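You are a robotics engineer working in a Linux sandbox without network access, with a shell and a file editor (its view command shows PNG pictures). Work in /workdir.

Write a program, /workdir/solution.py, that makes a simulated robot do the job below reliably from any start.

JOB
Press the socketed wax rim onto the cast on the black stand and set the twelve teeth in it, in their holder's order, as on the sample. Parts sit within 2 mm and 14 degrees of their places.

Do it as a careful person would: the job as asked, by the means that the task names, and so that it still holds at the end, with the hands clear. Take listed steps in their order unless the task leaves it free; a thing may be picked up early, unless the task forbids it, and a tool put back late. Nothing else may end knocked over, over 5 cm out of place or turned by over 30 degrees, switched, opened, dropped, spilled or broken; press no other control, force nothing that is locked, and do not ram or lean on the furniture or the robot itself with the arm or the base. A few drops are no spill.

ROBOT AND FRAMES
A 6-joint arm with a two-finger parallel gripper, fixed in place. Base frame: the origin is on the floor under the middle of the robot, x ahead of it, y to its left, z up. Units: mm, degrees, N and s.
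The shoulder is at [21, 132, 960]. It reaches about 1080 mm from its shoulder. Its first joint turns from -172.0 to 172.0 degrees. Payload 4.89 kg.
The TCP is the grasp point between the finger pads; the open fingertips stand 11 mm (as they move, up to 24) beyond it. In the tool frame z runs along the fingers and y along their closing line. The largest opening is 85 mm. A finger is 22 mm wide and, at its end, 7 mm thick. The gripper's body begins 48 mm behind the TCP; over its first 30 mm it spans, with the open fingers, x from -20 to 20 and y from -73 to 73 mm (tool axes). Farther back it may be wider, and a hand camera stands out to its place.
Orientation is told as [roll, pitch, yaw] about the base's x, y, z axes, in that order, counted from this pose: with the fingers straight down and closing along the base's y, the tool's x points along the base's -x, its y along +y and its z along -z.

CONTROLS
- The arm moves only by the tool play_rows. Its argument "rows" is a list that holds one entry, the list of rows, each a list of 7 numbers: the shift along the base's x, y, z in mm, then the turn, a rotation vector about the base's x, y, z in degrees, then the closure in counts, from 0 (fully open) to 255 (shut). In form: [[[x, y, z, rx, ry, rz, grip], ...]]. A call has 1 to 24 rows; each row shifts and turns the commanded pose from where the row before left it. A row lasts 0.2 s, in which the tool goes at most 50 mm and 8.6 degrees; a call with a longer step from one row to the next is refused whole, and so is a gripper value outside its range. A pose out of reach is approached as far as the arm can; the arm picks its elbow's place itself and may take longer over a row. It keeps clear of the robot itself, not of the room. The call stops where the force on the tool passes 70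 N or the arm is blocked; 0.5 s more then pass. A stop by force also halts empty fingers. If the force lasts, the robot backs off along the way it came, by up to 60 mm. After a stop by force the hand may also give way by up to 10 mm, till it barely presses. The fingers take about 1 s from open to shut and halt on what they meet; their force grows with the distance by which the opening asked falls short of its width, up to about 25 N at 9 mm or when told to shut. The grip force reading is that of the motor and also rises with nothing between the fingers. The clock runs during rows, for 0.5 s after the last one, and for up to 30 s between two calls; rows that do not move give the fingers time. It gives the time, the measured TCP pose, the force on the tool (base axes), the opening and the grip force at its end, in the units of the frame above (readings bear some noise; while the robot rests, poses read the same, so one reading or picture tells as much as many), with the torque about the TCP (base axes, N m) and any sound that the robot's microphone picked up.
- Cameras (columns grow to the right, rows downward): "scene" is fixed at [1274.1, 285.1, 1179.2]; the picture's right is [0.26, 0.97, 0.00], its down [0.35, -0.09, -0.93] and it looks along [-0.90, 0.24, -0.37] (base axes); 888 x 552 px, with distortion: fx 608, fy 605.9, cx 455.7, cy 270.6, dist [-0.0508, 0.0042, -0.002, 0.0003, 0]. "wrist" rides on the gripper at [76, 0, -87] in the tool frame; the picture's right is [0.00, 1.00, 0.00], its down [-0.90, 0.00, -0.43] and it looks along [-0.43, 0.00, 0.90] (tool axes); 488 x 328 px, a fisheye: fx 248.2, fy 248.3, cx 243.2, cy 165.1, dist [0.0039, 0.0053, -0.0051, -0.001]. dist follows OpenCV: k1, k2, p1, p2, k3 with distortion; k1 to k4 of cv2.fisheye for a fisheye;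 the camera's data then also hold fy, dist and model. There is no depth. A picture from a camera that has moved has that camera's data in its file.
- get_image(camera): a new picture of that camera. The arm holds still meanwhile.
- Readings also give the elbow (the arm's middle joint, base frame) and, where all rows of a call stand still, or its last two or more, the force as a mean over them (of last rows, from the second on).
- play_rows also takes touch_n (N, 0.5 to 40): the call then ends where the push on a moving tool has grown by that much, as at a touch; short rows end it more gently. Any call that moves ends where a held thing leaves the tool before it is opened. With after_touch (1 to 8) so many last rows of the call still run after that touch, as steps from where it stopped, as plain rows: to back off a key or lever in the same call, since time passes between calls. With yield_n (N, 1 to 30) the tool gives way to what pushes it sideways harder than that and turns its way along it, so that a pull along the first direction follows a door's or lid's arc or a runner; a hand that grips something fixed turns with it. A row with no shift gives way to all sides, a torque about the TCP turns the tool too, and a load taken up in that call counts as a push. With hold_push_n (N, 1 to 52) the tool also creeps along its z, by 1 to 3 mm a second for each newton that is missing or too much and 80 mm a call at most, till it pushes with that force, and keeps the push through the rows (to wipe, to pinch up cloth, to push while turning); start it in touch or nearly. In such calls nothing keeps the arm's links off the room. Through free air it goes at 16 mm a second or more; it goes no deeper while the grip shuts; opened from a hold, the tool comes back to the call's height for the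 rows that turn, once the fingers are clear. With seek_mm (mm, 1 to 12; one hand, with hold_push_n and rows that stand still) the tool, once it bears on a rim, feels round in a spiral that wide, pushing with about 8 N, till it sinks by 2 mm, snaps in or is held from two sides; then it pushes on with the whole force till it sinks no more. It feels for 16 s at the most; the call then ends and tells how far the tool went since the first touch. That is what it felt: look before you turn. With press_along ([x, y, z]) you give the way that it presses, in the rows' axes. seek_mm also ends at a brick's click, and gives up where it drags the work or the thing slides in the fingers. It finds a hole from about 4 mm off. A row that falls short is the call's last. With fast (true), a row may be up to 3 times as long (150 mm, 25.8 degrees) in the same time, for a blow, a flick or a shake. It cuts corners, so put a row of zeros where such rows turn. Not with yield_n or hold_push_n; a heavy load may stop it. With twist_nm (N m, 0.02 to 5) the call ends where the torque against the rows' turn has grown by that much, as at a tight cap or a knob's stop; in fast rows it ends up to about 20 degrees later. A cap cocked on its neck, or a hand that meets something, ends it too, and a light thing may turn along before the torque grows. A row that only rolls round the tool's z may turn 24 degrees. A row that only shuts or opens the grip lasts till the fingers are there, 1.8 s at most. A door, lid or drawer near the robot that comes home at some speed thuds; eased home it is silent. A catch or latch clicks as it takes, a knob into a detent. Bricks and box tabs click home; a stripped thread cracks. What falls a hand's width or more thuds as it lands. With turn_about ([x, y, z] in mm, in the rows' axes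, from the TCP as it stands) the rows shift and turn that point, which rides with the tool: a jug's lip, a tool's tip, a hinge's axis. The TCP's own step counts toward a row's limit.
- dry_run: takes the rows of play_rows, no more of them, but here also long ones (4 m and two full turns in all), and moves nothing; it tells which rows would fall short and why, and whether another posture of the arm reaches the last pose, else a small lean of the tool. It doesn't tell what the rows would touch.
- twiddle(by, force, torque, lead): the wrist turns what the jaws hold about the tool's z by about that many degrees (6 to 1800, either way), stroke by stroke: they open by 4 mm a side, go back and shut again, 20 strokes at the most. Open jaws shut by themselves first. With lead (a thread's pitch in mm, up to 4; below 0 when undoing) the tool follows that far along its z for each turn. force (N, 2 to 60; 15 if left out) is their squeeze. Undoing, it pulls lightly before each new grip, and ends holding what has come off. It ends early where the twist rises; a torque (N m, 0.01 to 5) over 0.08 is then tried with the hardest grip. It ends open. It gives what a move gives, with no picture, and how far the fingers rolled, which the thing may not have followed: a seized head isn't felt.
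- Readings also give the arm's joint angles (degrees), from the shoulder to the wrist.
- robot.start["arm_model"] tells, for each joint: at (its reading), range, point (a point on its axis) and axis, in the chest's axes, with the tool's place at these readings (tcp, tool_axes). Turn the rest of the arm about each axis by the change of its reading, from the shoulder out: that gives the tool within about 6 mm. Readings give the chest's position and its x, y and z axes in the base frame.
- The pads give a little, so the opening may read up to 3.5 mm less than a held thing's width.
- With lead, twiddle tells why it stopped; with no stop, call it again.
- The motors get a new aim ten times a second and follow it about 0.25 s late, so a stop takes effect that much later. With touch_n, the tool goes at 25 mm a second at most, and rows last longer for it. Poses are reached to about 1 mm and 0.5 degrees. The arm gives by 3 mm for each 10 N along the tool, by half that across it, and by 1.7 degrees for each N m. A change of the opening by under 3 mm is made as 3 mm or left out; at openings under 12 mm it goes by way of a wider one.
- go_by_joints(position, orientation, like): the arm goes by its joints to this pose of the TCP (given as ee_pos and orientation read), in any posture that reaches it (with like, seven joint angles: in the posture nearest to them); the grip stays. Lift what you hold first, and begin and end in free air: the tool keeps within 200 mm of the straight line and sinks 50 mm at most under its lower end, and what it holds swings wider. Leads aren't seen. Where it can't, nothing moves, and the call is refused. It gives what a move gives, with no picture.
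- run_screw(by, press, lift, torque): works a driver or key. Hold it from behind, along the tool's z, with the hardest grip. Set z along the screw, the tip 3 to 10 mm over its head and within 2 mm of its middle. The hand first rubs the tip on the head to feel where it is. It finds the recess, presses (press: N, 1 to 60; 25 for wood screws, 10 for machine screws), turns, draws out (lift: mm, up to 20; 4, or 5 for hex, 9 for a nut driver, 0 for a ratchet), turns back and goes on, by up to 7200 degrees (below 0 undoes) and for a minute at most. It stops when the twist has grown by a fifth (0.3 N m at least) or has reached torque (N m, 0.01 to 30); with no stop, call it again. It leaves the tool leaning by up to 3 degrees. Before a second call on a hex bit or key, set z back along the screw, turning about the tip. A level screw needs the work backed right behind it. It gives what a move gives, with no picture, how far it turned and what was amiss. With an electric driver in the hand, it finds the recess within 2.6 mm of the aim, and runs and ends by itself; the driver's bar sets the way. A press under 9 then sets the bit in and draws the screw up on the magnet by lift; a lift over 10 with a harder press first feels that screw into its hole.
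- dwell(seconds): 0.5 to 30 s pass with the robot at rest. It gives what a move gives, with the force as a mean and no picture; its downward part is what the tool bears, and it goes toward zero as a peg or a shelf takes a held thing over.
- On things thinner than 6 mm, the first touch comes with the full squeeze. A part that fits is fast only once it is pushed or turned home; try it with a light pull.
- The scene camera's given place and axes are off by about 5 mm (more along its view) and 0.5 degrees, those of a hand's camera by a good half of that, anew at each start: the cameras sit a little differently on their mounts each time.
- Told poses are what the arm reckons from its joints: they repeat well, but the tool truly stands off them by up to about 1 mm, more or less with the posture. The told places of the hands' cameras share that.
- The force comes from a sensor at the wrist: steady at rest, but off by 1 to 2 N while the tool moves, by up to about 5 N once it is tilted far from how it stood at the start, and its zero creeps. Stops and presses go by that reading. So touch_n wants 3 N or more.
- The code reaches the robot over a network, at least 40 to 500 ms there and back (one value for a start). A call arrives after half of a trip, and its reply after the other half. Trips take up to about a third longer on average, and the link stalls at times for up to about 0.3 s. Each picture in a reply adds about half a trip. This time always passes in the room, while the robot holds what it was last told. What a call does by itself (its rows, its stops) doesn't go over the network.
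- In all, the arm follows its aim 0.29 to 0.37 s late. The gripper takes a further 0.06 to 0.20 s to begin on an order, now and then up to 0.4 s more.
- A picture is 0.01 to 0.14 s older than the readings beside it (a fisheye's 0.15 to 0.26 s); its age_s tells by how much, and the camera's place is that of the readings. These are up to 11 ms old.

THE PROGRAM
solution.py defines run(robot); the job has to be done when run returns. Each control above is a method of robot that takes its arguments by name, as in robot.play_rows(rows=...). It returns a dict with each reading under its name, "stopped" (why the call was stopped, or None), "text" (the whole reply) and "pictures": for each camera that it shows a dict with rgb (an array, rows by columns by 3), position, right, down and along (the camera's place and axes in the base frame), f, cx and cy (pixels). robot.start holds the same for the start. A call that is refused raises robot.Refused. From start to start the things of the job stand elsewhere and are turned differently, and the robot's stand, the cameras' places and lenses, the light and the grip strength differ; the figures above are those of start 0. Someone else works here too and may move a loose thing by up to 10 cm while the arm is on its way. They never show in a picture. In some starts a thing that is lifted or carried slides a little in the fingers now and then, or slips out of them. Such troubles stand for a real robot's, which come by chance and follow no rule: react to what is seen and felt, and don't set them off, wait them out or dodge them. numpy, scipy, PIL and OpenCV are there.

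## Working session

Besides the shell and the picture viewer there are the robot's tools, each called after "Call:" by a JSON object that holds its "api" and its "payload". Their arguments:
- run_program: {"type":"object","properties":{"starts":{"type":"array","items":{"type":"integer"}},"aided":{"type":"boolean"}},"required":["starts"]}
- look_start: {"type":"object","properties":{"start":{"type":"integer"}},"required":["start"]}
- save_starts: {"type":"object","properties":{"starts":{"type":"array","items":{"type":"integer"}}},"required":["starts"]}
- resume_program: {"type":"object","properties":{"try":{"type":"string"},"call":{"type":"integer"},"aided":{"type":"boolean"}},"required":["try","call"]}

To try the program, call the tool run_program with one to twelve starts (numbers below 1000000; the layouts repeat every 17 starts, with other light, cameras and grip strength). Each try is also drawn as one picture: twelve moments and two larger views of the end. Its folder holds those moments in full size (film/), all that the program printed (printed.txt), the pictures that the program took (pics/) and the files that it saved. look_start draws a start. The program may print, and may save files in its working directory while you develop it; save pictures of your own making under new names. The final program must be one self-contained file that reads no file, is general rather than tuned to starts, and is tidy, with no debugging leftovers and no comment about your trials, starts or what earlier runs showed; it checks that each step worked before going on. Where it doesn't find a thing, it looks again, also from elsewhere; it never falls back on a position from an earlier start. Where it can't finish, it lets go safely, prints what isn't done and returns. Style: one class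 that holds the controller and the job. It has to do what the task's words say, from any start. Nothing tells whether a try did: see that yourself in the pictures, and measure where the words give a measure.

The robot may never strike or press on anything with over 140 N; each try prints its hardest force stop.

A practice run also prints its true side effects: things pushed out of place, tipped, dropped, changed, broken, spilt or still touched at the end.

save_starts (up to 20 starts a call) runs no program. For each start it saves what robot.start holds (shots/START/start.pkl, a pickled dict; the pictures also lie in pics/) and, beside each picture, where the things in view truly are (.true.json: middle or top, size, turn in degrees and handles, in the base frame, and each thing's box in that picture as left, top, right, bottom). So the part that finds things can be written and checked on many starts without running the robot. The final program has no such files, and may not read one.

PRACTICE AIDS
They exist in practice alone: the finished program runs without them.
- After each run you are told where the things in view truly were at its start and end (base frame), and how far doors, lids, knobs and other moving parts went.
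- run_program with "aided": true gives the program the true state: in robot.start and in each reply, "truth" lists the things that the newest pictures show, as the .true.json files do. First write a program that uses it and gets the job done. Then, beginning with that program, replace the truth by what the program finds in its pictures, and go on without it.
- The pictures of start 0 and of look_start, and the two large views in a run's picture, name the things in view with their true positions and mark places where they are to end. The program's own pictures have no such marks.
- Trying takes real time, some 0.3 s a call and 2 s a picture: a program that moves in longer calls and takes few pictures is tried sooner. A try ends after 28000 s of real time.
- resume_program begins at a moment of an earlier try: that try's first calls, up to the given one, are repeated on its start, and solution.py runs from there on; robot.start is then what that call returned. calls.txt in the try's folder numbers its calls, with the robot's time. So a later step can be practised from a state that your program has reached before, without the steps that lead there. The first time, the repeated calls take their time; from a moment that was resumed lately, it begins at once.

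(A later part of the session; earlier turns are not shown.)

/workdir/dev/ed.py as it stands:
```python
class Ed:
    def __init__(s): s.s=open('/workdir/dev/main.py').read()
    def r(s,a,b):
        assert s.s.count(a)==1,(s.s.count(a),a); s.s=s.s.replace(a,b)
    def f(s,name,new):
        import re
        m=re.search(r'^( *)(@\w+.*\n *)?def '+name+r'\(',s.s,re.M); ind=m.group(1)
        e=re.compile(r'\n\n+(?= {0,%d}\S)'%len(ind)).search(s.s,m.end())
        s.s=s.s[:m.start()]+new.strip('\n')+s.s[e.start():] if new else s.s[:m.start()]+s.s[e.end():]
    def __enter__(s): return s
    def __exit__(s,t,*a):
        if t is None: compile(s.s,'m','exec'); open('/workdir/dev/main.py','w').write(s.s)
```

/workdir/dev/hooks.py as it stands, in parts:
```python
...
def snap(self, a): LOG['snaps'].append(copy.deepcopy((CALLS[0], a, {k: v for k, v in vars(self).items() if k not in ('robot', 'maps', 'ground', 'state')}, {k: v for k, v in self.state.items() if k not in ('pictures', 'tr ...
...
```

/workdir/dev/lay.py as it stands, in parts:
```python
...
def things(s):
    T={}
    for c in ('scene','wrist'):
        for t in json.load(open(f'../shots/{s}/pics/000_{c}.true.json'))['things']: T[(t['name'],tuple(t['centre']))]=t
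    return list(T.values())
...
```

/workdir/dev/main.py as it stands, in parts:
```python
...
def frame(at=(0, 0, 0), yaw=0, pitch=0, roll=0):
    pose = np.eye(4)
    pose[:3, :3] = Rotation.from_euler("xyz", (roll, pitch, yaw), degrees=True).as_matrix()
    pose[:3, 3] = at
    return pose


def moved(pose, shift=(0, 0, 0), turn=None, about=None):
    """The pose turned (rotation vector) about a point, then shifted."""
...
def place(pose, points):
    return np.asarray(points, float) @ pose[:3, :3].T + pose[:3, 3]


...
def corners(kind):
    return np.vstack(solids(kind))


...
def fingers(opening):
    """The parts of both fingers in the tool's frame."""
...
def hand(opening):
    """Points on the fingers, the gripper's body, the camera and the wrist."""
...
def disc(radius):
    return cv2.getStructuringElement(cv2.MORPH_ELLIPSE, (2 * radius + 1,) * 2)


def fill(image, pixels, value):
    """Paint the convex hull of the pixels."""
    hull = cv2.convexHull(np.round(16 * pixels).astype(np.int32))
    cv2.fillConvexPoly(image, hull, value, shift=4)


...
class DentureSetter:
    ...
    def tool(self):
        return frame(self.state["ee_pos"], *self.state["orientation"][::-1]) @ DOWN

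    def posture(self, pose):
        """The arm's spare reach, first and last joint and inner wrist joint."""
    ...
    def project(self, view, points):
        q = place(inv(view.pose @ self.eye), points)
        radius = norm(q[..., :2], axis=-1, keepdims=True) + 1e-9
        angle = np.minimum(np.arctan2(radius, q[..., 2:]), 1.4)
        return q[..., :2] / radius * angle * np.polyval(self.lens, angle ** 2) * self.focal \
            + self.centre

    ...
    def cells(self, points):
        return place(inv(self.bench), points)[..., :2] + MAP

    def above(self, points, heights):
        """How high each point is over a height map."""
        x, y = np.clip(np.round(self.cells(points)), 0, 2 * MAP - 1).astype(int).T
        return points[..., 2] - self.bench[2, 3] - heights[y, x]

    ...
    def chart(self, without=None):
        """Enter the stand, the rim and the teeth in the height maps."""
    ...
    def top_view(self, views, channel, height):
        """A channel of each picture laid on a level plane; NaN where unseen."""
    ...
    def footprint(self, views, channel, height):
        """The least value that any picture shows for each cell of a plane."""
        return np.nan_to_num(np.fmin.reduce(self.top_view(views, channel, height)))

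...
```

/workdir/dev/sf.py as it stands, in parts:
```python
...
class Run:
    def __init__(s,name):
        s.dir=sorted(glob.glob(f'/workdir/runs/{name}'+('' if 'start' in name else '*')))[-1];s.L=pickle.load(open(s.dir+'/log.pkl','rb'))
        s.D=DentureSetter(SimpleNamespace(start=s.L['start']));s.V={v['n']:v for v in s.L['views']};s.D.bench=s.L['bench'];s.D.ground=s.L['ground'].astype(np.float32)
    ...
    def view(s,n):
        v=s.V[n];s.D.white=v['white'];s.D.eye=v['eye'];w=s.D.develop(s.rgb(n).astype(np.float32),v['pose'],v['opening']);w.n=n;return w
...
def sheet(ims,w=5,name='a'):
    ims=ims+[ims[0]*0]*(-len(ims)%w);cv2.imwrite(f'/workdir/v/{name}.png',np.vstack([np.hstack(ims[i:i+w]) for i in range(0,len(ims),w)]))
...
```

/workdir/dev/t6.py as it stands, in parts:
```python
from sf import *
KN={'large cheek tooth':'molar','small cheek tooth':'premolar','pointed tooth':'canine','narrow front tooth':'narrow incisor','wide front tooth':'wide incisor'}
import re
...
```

View /workdir/runs/016_start0/film.png

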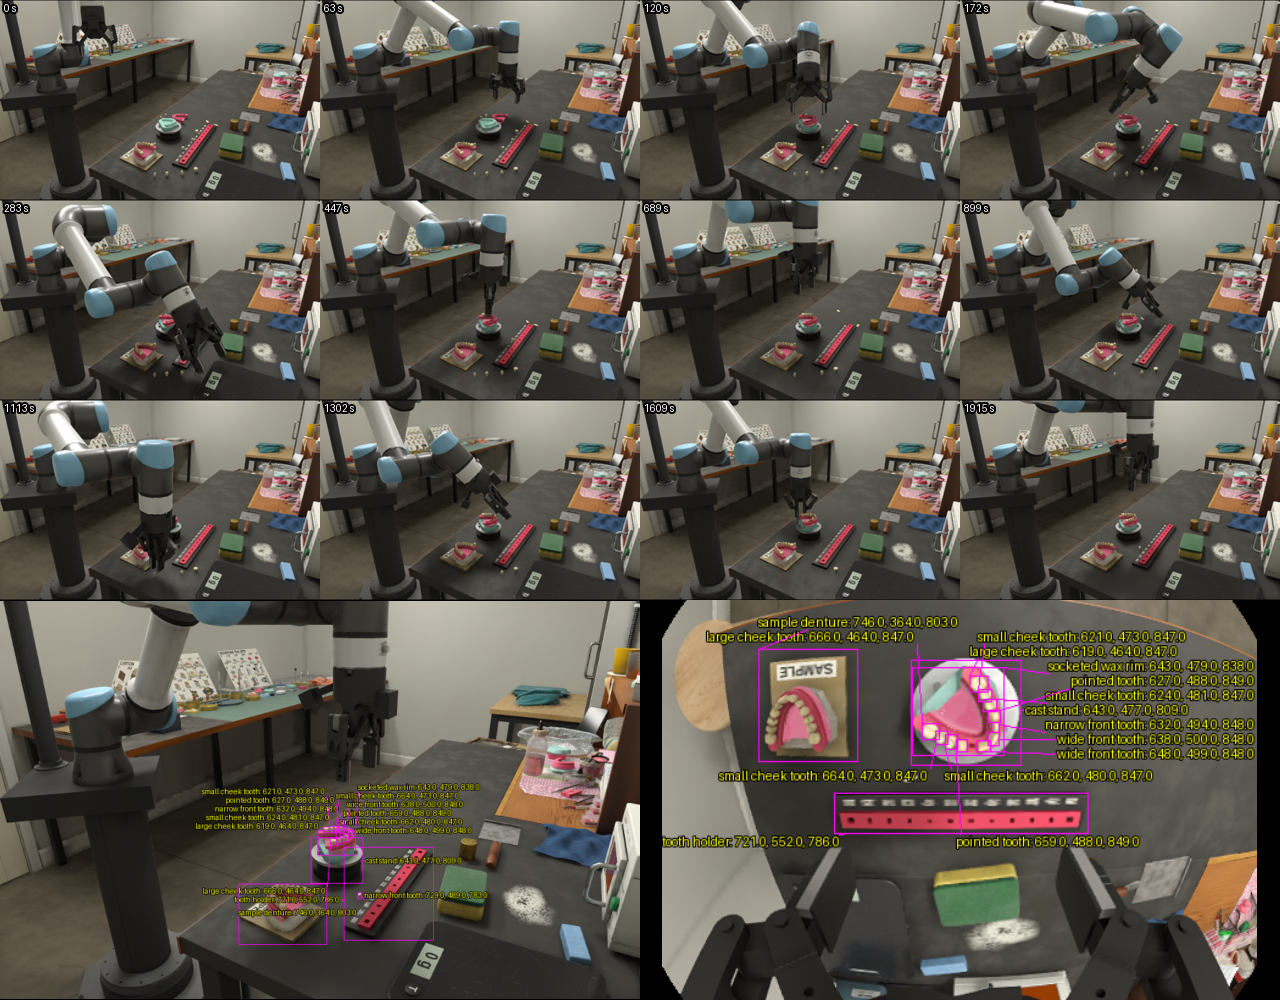

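```bash
cd /workdir/dev; grep -n "set_tooth" ../runs/016_start0/trace.txt | head -30; awk '/set_tooth 1$/,/set_tooth 2$/' ../runs/016_start0/trace.txt | cut -c1-200; cat lay.py | head -40
```

```text
37:  77 set_tooth 0
117: 181 set_tooth 1
157: 209 set_tooth 2
191: 232 set_tooth 3
234: 263 set_tooth 4
268: 286 set_tooth 5
309: 333 set_tooth 5
393: 407 set_tooth 6
483: 493 set_tooth 6
518: 521 set_tooth 7
566: 568 set_tooth 7
631: 641 set_tooth 7
659: 680 set_tooth 7
717: 729 set_tooth 8
760: 760 set_tooth 9
794: 783 set_tooth 10
849: 818 set_tooth 11
901: 874 set_tooth 11
 181 set_tooth 1
 181  choose 1
 181   -> (<premolar [752.41 490.16 788.67] yaw 171.2 tilt 0.3>,(0.00,<grasp [744.25 491.46 819.17] yaw -8.8 tilt 0.0 op 16.3 cost 0.0>,[21.41  3.03 -4.8 ] yaw -105.6 tilt 0.0))
 181  take <premolar [752.41 490.16 788.67] yaw 171.2 tilt 0.3> <grasp [744.25 491.46 819.17] yaw -8.8 tilt 0.0 op 16.3 cost 0.0>
 183   confirm <premolar [752.41 490.16 788.67] yaw 171.2 tilt 0.3> (3,3,0.02,0.05,0.05,0.50)
 184    fit#34 <premolar [752.79 490.26 788.67] yaw 171.3 tilt 0.3> (v184) misfit 0.18 d [ 0.39  0.09 -0.  ] [-0. -0.  0.] 
 186   feel_down 2.63
 187    -> False
 188     ~   [745.0, 491.3, 818.8] F [-0.4, -0.8, 0.5] w 9.2 19.1
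 190   fit#35 <premolar [752.86 489.83 807.64] yaw 171.4 tilt 1.5> (v190) misfit 0.39 d [-0.01 -0.14 -0.73] [-1.3 -0.7  0.1] 
 190   fit#36 <premolar [752.92 489.92 808.36] yaw 171.3 tilt 0.6> (v190) misfit 0.43 d [ 0.06 -0.05 -0.01] [-0.2  0.2 -0. ] 
 190  lower [21.41  3.03 -4.8 ] yaw -105.6 tilt 0.0
 191   line_up [21.41  3.03  2.  ] yaw -105.6 tilt 0.0
 192    fit#37 <premolar [621.53 472.66 859.99] yaw 74.6 tilt 3.3> (v192) misfit 0.43 d [ 0.11  0.16 -0.83] [ 3.2 -1.   0.1] 
 192    fit#38 <premolar [621.38 472.47 860.81] yaw 74.5 tilt 0.5> (v192) misfit 0.54 d [-0.04 -0.03 -0.  ] [-0.  -0.1  0. ] 
 192    fit#39 <rim [643.01 476.24 845.71] yaw 179.7 tilt 0.1> (v192) misfit 0.19 d [0.26 0.27 0.  ] [ 0.  -0.  -0.2] 
 194    fit#40 <premolar [621.38 473.25 846.76] yaw 74.4 tilt 2.8> (v194) misfit 0.40 d [-0.14 -0.25 -0.65] [-2.7  0.6 -0.1] 
 194    fit#41 <premolar [621.46 473.48 847.41] yaw 74.5 tilt 0.4> (v194) misfit 0.45 d [-0.06 -0.02 -0.  ] [ 0.1 -0.  -0. ] 
 194    fit#42 <rim [642.58 475.88 845.71] yaw 179.7 tilt 0.1> (v194) misfit 0.19 d [-0.43 -0.36  0.  ] [-0. -0.  0.] 
 196    fit#43 <premolar [621.06 472.95 847.12] yaw 74.7 tilt 4.5> (v196) misfit 0.45 d [-0.17 -0.2  -0.69] [-2.7  1.5  0.1] 
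 196    fit#44 <premolar [621.22 473.14 847.82] yaw 74.6 tilt 1.5> (v196) misfit 0.49 d [-0.01 -0.   -0.  ] [ 0.1  0.3 -0. ] 
 196    fit#45 <rim [642.47 475.71 845.71] yaw 179.7 tilt 0.1> (v196) misfit 0.21 d [-0.11 -0.17 -0.  ] [-0.  0. -0.] 
 198    fit#46 <premolar [620.82 471.97 847.44] yaw 74.7 tilt 4.4> (v198) misfit 0.48 d [-0.15 -0.26 -0.7 ] [-2.   0.6  0.1] 
 198    fit#47 <premolar [620.9  472.23 848.14] yaw 74.6 tilt 2.2> (v198) misfit 0.54 d [-0.07 -0.   -0.  ] [ 0.1  0.1 -0. ] 
 198    fit#48 <rim [642.6  475.95 845.71] yaw 179.9 tilt 0.1> (v198) misfit 0.18 d [0.12 0.24 0.  ] [-0.  -0.   0.2] 
 200    fit#49 <premolar [621.23 472.79 846.38] yaw 74.6 tilt 5.8> (v200) misfit 0.42 d [-0.14 -0.24 -0.56] [-3.3  1.3  0.1] 
 200    fit#50 <premolar [621.37 473.03 846.94] yaw 74.6 tilt 2.3> (v200) misfit 0.47 d [-0.01  0.   -0.  ] [ 0.1  0.3 -0. ] 
 200    fit#51 <rim [642.7  475.71 845.71] yaw 179.8 tilt 0.1> (v200) misfit 0.20 d [ 0.11 -0.24 -0.  ] [-0.  0. -0.] 
 202    fit#52 <premolar [621.12 472.71 846.41] yaw 74.7 tilt 4.6> (v202) misfit 0.42 d [-0.18 -0.17 -0.72] [-1.5  1.2  0.1] 
 202    fit#53 <premolar [621.23 472.87 847.12] yaw 74.6 tilt 2.7> (v202) misfit 0.46 d [-0.08 -0.01 -0.  ] [ 0.2  0.1 -0. ] 
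 202    fit#54 <rim [642.69 475.74 845.71] yaw 179.8 tilt 0.1> (v202) misfit 0.19 d [-0.01  0.03 -0.  ] [-0. -0. -0.] 
 202   feel_down 8.71 0.70
 203      ~ stopped in row 12: the force on the tool changed by as much   [624.0, 481.9, 871.0] F [0.1, -0.9, 0.3] w 9.2 19.1
 203    -> True
 203   let_go
 204      ~   [623.9, 481.9, 871.0] F [0.1, -0.9, 0.0] w 13.9 0.1
 205  sits_well <premolar [621.53 472.77 841.32] yaw 74.6 tilt 2.7> 1
 209   fit#55 <rim [642.92 475.79 845.71] yaw 179.9 tilt 0.1> (v207,v209) misfit 0.16 d [ 0.23  0.05 -0.  ] [-0.   0.   0.1] 
 209   fit#56 <premolar [621.49 472.37 841.04] yaw -104.4 tilt 1.4> (v207,v209) misfit 0.15 d [-0.02 -0.41  0.14] [-1.3  0.3  1.2] 
 209   -> True
 209 set_tooth 2
from vis import *
import json
def things(s):
    T={}
    for c in ('scene','wrist'):
        for t in json.load(open(f'../shots/{s}/pics/000_{c}.true.json'))['things']: T[(t['name'],tuple(t['centre']))]=t
    return list(T.values())
if __name__=='__main__':
  im=np.full((1000,1500,3),255,np.uint8)
  for s in range(17):
    T=things(s);N={t['name']:t for t in T}
    st=pickle.load(open(f'../shots/{s}/start.pkl','rb'))
    h=np.array(N['tooth holder']['centre'][:2]) if 'tooth holder' in N else np.array(N['sample denture']['centre'][:2])-[25,-188] if 'sample denture' in N else None
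    print(s,h,st['ee_pos'],st['chest position'],len([t for t in T if t['name'].endswith('tooth')]),[(n[:8],(rz(45)[:2,:2]@(np.array(t['centre'][:2])-h)).round()) for n,t in N.items() if 'tooth' not in n and h is not None])
    if h is None: continue
    for t in T:
        q=rz(45)[:2,:2]@(np.array(t['centre'][:2])-h);u=(int(750+2*q[0]),int(400-2*q[1]))
        if t['name'].endswith('tooth'): cv2.circle(im,u,6,(0,0,255) if t['tilt']>30 else (0,0,0),-1)
        elif 'holder' in t['name']: cv2.rectangle(im,(750-268,400-46),(750+268,400+46),(0,0,200))
        else: cv2.circle(im,u,int(max(t.get('size',[60,60])[:2])),{'cast':(200,200,0),'sock':(200,0,255)}.get(t['name'][:4],(0,150,0)))
  cv2.imwrite('../v/a.png',im)
```

```bash
cd /workdir/dev; cat > sv.py <<'EOF'
"""all recorded surveys"""
from sf import *
import re,os
KN={'large cheek tooth':'molar','small cheek tooth':'premolar','pointed tooth':'canine','narrow front tooth':'narrow incisor','wide front tooth':'wide incisor'}
def surveys(pat):
    for d in sorted(glob.glob('/workdir/runs/'+pat),key=lambda d:(d.split('/')[-1][:3],int(d.split('start')[-1]))):
        if not os.path.exists(d+'/log.pkl'): continue
        R=Run(d.split('/')[-1]);N=list(R.V);hi=[n for n in N if abs((R.V[n]['pose']@R.V[n]['eye'])[2,3]-1030)<6 and R.V[n]['pose'][2,2]<-.999]
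        groups=[]
        for n in hi:
            if groups and N.index(n)==N.index(groups[-1][-1])+1 and len(groups[-1])<7: groups[-1].append(n)
            else: groups.append([n])
        for g in groups:
            if len(g)<6: continue
            T={}
            for n,ts in R.L['truth']:
                if n in g:
                    for t in ts: T[t['name'] if t['name'] not in KN else (t['name'],tuple(t['centre']))]=t
            yield R,g,T
if __name__=='__main__':
    for R,g,T in surveys(sys.argv[1]): print(R.dir[14:],g[0],len(g),end='; ')
EOF
python sv.py '01[5-8]_*'; echo; grep -n -B3 -A3 "did not get" ../runs/017_start5/trace.txt | head -20 | cut -c1-200; head -c 600 ../runs/017_start5/calls.txt
```

```text
015_start1 4 6; 016_start0 4 7; 016_start0 315 7; 016_start0 475 7; 016_start0 550 7; 016_start0 623 7; 016_start0 662 7; 016_start0 856 7; 016_start1 4 7; 016_start1 315 7; 016_start1 344 7; 016_start1 373 7; 016_start1 478 7; 016_start1 586 7; 016_start1 663 7; 016_start1 797 7; 016_start1 940 7; 016_start1 1066 7; 016_start1 1112 7; 016_start1 1187 7; 016_start1 1232 7; 016_start1 1299 7; 016_start1 1362 7; 016_start1 1435 7; 016_start1 1463 7; 016_start10 4 7; 016_start10 183 7; 016_start10 213 7; 016_start10 244 7; 016_start10 363 7; 016_start10 400 7; 016_start10 429 7; 016_start10 636 7; 016_start10 673 7; 016_start10 704 7; 017_start0 4 7; 017_start1 4 7; 017_start2 4 7; 017_start2 161 7; 017_start2 197 7; 017_start2 213 7; 017_start3 4 7; 017_start4 4 7; 017_start5 4 7; 017_start5 20 7; 017_start5 36 7; 017_start5 52 7; 017_start5 133 7; 017_start5 230 7; 017_start5 253 7; 017_start5 275 7; 017_start6 4 7; 017_start6 20 7; 017_start6 36 7; 017_start6 52 7; 017_start7 4 7; 017_start8 4 7; 017_start8 152 7; 017_start8 168 7; 017_start8 204 7; 017_start8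 218 7; 018_start9 4 7; 018_start10 4 7; 018_start10 32 7; 018_start10 58 7; 018_start10 84 7; 018_start11 4 7; 018_start11 179 7; 018_start12 4 7; 018_start13 4 7; 018_start14 4 7; 018_start14 37 7; 018_start15 4 7; 018_start16 4 7; 018_start16 152 7; 
50- 126   fit#7 <rim [551.27 477.54 845.3 ] yaw 164.1 tilt 0.0> (v112,v115,v117,v119,v122,v124,v126) misfit 0.18 d [ 0.31 -0.13 -0.67] [0.  0.  0.3] [ 81.34   2.52 -91.7 ]
51- 126 sort_teeth
52- 126  inspect <None [697.06 416.24 779.98] yaw 0.0 tilt 0.0>
53: 129   !! the arm did not get to its goal
54: 129  !! the arm did not get to its goal
55- 129 free_hand
56- 129  let_go
57- 130     ~   [731.0, 356.8, 834.6] F [1.3, -0.5, 16.3] w 85.8 0.4
1 4.1 s play_rows
2 4.5 s get_image
3 8.6 s play_rows
4 9.0 s get_image
5 12.0 s play_rows
6 12.3 s get_image
7 15.6 s play_rows
8 15.9 s get_image
9 19.2 s play_rows
10 19.6 s get_image
11 22.7 s play_rows
12 23.1 s get_image
13 26.1 s play_rows
14 26.5 s get_image
15 29.4 s play_rows
16 29.8 s get_image
17 31.6 s play_rows
18 33.6 s play_rows
19 36.4 s play_rows
20 36.8 s get_image
21 39.9 s play_rows
22 40.2 s get_image
23 43.5 s play_rows
24 43.8 s get_image
25 47.1 s play_rows
26 47.5 s get_image
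27 50.4 s play_rows
28 50.8 s get_image
29 53.9 s play_rows
30 54.4 s get_image
31 57.4 s pla
```

```bash
cd /workdir/dev; cat > t8.py <<'EOF'
from sv import *
R=Run('017_start5');D=R.D
T={t['name']:t for n,ts in R.L['truth'] if n<130 for t in ts}
for k in ('sample denture','cast stand','tooth holder'): print(k,T[k])
print([ (i,s[0],s[1][0]) for i,s in enumerate(R.L['snaps'])])
n,a=R.snap(4);print(n,D.state['ee_pos'],D.state['orientation'],D.state['ft_force'],D.state['joint angles'],D.state['elbow'])
D.chart();p=moved(D.tool,(0,0,827-D.tool[2,3]));H=place(p,hand(85));h=D.above(H,D.maps[0]);i=np.argsort(h)[:5];print(h[i],H[i],hand(85)[i])
print(D.posture(p))
g=D.maps[0][300:800,250:950];im=cv2.applyColorMap(np.clip(g*3,0,255).astype(np.uint8),cv2.COLORMAP_JET)
for q,z in zip(D.cells(H),H[:,2]):
    if z<870: cv2.circle(im,(int(q[0]-250),int(q[1]-300)),0,(255,255,255))
q=D.cells(np.array(T['sample denture']['centre']));cv2.circle(im,(int(q[0]-250),int(q[1]-300)),4,(0,0,255))
cv2.imwrite('../v/a.png',np.hstack([im,cv2.resize(R.rgb(10)[:,:,::-1],(744,500))]))
EOF
python t8.py
```

```text
sample denture {'name': 'sample denture', 'centre': [746.0, 364.0, 803.0], 'size': [84.0, 98.0, 47.0], 'yaw': -49.0, 'tilt': 0, 'foot_top_z': [780.0, 827.0]}
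cast stand {'name': 'cast stand', 'centre': [551.0, 478.0, 809.0], 'size': [88.0, 88.0, 57.0], 'yaw': 165.0, 'tilt': 0, 'foot_top_z': [780.0, 837.0]}
tooth holder {'name': 'tooth holder', 'centre': [721.0, 552.0, 786.0], 'size': [268.0, 46.0, 13.0], 'yaw': -45.0, 'tilt': 0, 'foot_top_z': [780.0, 793.0]}
[(0, 2, 'take_stock'), (1, 18, 'take_stock'), (2, 34, 'take_stock'), (3, 50, 'take_stock'), (4, 82, 'take'), (5, 131, 'take_stock'), (6, 251, 'take_stock'), (7, 273, 'take_stock')]
82 [556.6, 733.9, 836.6] [0.0, -35.1, 45.1] [-0.8, 2.3, 0.3] [47.6, 53.6, 0.0, 73.2, 161.9, 91.5, 2.1] [284.9, 256.9, 1212.0]
[31.88 31.88 31.88 31.88 31.88] [[588.36 698.48 811.68]
 [590.13 696.71 811.68]
 [522.84 763.77 811.68]
 [586.59 700.24 811.68]
 [584.82 702.01 811.68]] [[ 11.  -47.5  11. ]
 [ 11.  -50.   11. ]
 [ 11.   45.   11. ]
 [ 11.  -45.   11. ]
 [ 11.  -42.5  11. ]]
namespace(spare=np.float64(157.83836210616948), first=np.float64(47.67169336866439), last=np.float64(2.1044973632256014), joint=array([403.27, 574.83, 967.53]))
```

View /workdir/v/a.png

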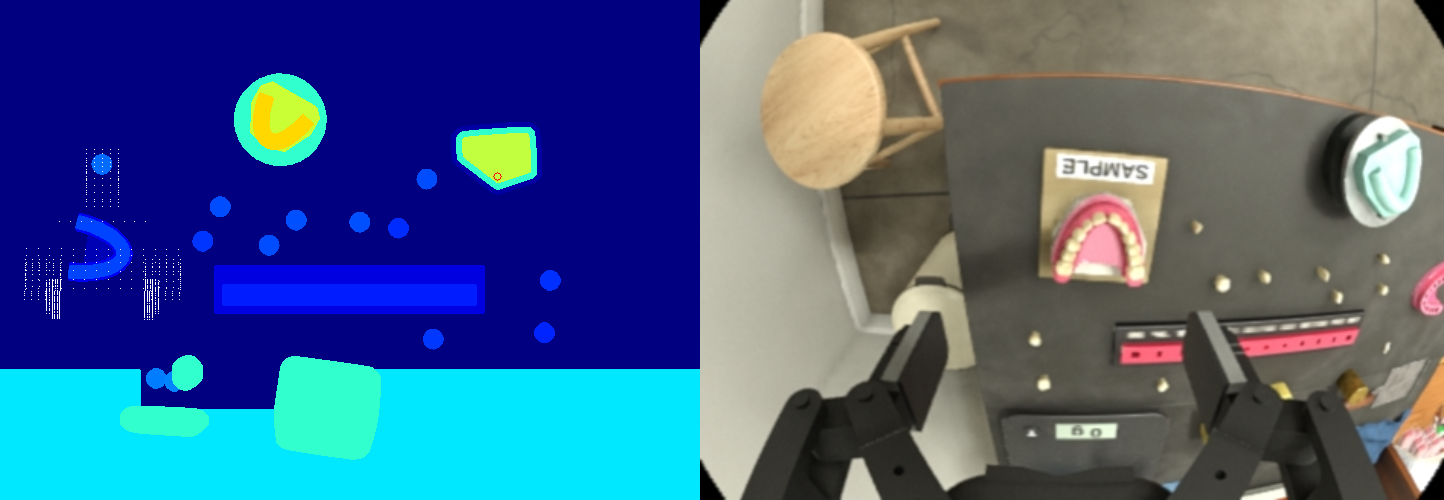

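```bash
cd /workdir/dev; cat > t8.py <<'EOF'
from sv import *
ims=[]
for R,g,T in surveys('01[78]_*'):
    if g[0]>10: continue
    D=R.D;V=[R.view(n) for n in g];D.eye=R.L['views'][-1]['eye'] if 'start10' not in R.dir else D.eye
    for v in V:
        table=cv2.morphologyEx(v.light,cv2.MORPH_OPEN,np.ones((121,121),np.uint8))
        v.odd=np.maximum(v.colour,0.13*v.light/1.6/np.median(v.light[90:200,120:370]))
    a=D.footprint(V,'colour',1);b=D.footprint(V,'odd',1);c=D.footprint(V,'yellow',1)
    s=T['sample denture'];q=D.cells(np.array(s['centre'])).astype(int)
    im=np.dstack([b>.13,a>.13,c>.13]).astype(np.uint8)*200
    cv2.polylines(im,[D.cells(place(frame(s['centre'],s['yaw']),[(42,49,0),(-42,49,0),(-42,-49,0),(42,-49,0)])).round().astype(np.int32)],1,(0,0,255))
    ims.append(cv2.resize(im[q[1]-80:q[1]+80,q[0]-80:q[0]+80],None,fx=1.5,fy=1.5));print(s['centre'],s['yaw'],end='')
sheet(ims,6)
EOF
python t8.py
```

```text
[746.0, 364.0, 803.0] -49.0[640.0, 329.0, 803.0] -49.0[817.0, 223.0, 803.0] -49.0[746.0, 293.0, 803.0] -49.0[710.0, 400.0, 803.0] -49.0[746.0, 364.0, 803.0] -49.0[817.0, 293.0, 803.0] -49.0[817.0, 294.0, 803.0] -49.0[675.0, 223.0, 803.0] -49.0[781.0, 187.0, 803.0] -49.0[675.0, 364.0, 803.0] -49.0[746.0, 152.0, 803.0] -49.0[605.0, 293.0, 803.0] -49.0[746.0, 152.0, 803.0] -49.0[711.0, 258.0, 803.0] -49.0[640.0, 329.0, 803.0] -49.0[746.0, 294.0, 803.0] -49.0
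```

View /workdir/v/a.png

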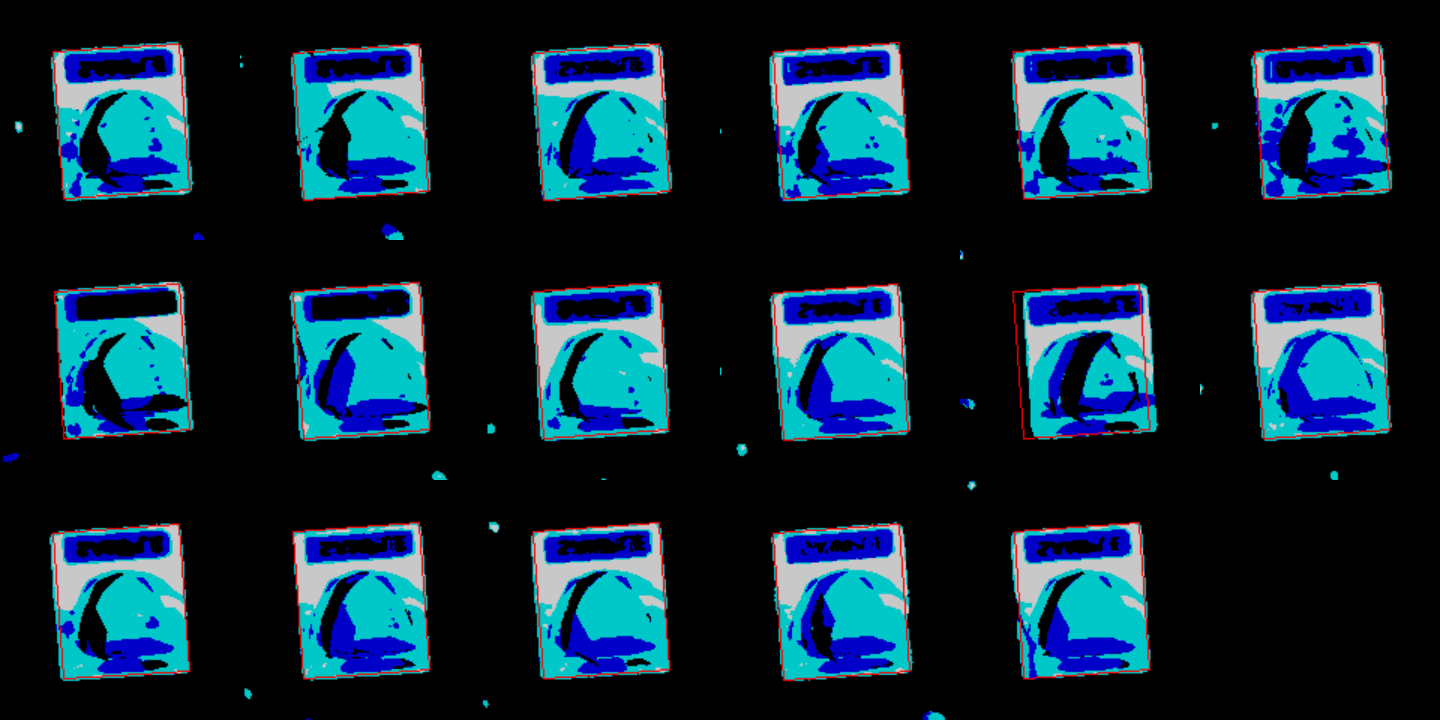

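```bash
cd /workdir/dev; cp main.py main_c3.bak; cat > e9.py <<'EOF'
from ed import Ed
with Ed() as e:
    e.f('develop', '''
    def develop(self, rgb, pose, opening):
        middle = rgb[90:200:2, 120:370:2].reshape(-1, 3)
        light = middle.mean(1)
        grey = (np.ptp(middle, axis=1) < 0.35 * light) & (light > 15) & (light < 190)
        white = np.median(middle[grey] / light[grey, None], axis=0) if grey.any() else np.ones(3)
        balance = white if self.white is None else self.white
        rgb = np.minimum(rgb / balance, 255 / balance.max()).astype(np.float32)
        r, g, b = cv2.split(rgb)
        view = SimpleNamespace(pose=pose, opening=round(opening), white=white,
                               rim=0.6 * r + 0.4 * g, cast=2 * (g - r),
                               tooth=(r + g + b) / 3 + 2.5 * (np.minimum(r, g) - b))
        r, g, b = cv2.split(cv2.GaussianBlur(rgb, (0, 0), 0.8))
        view.light = (r + g + b) / 3 + 10
        view.glare = np.minimum(r, g) > 225 / balance.max()
        view.yellow = (np.minimum(r, g) - b) / view.light
        view.red = (r - g) / view.light
        view.teal = (np.minimum(g, b) - r) / view.light
        view.colour = np.maximum(np.ptp([r, g, b], axis=0) / view.light,
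                                 0.07 * view.light / float(np.median(light) + 10))
        return view
''')
    e.f('hidden', '''
    def hidden(self, view, things=()):
        """A mask of the picture's border, the fingers and the given things."""
        mask = np.ones(view.light.shape, np.uint8)
        cv2.circle(mask, tuple(int(c) for c in self.centre), int(1.03 * self.focal[0]), 0, -1)
        mask[[0, 1, -2, -1]] = mask[:, [0, 1, -2, -1]] = 1
        for thing in filter(None, things):
            pose = view.pose @ self.hold if thing is self.held else thing.pose
            fill(mask, self.project(view, place(pose, corners(thing.kind))), 1)
        mask = cv2.dilate(mask, disc(2))
        for part in fingers(view.opening + 3):
            fill(mask, self.project(view, place(view.pose, part)), 1)
        return mask
''')
    e.r("cv2.dilate(self.hidden(view), disc(12))", "cv2.dilate(self.hidden(view, [self.held]), disc(12))")
EOF
python e9.py; cat > t8.py <<'EOF'
from sv import *
import warnings;warnings.simplefilter('ignore')
ims=[]
for R,g,T in surveys('01[678]_*'):
    if (R.dir[14:],g[0]) not in [('017_start5',4),('017_start6',4),('017_start5',133),('016_start0',856),('016_start1',1463),('018_start11',4),('018_start16',152),('018_start10',4)]: continue
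    D=R.D;V=[R.view(n) for n in g]
    def crop(im,name):
        q=D.cells(np.array(T[name]['centre'])).astype(int);return cv2.resize(im[q[1]-60:q[1]+60,q[0]-60:q[0]+60],None,fx=1.5,fy=1.5)
    def col(a,s): return cv2.applyColorMap(np.clip(np.nan_to_num(a)*s,0,255).astype(np.uint8),cv2.COLORMAP_JET)
    L=D.top_view(V,'teal',49);h=T['socketed wax rim']['foot_top_z'][1]-785;M=D.top_view(V,'red',h)
    c=[crop(col(np.nanmin(L,0),1000),'cast stand'),crop(col(np.nanmean(L,0),1000),'cast stand'),crop(col(np.nanmin(M,0),400),'socketed wax rim'),crop(col(D.footprint(V,'red',70-h),400),'socketed wax rim'),crop(col(D.footprint(V,'red',60),400),'sample denture')]
    ims.append(np.vstack(c))
sheet(ims,8)
EOF
python t8.py
```

```text
(no output)
```

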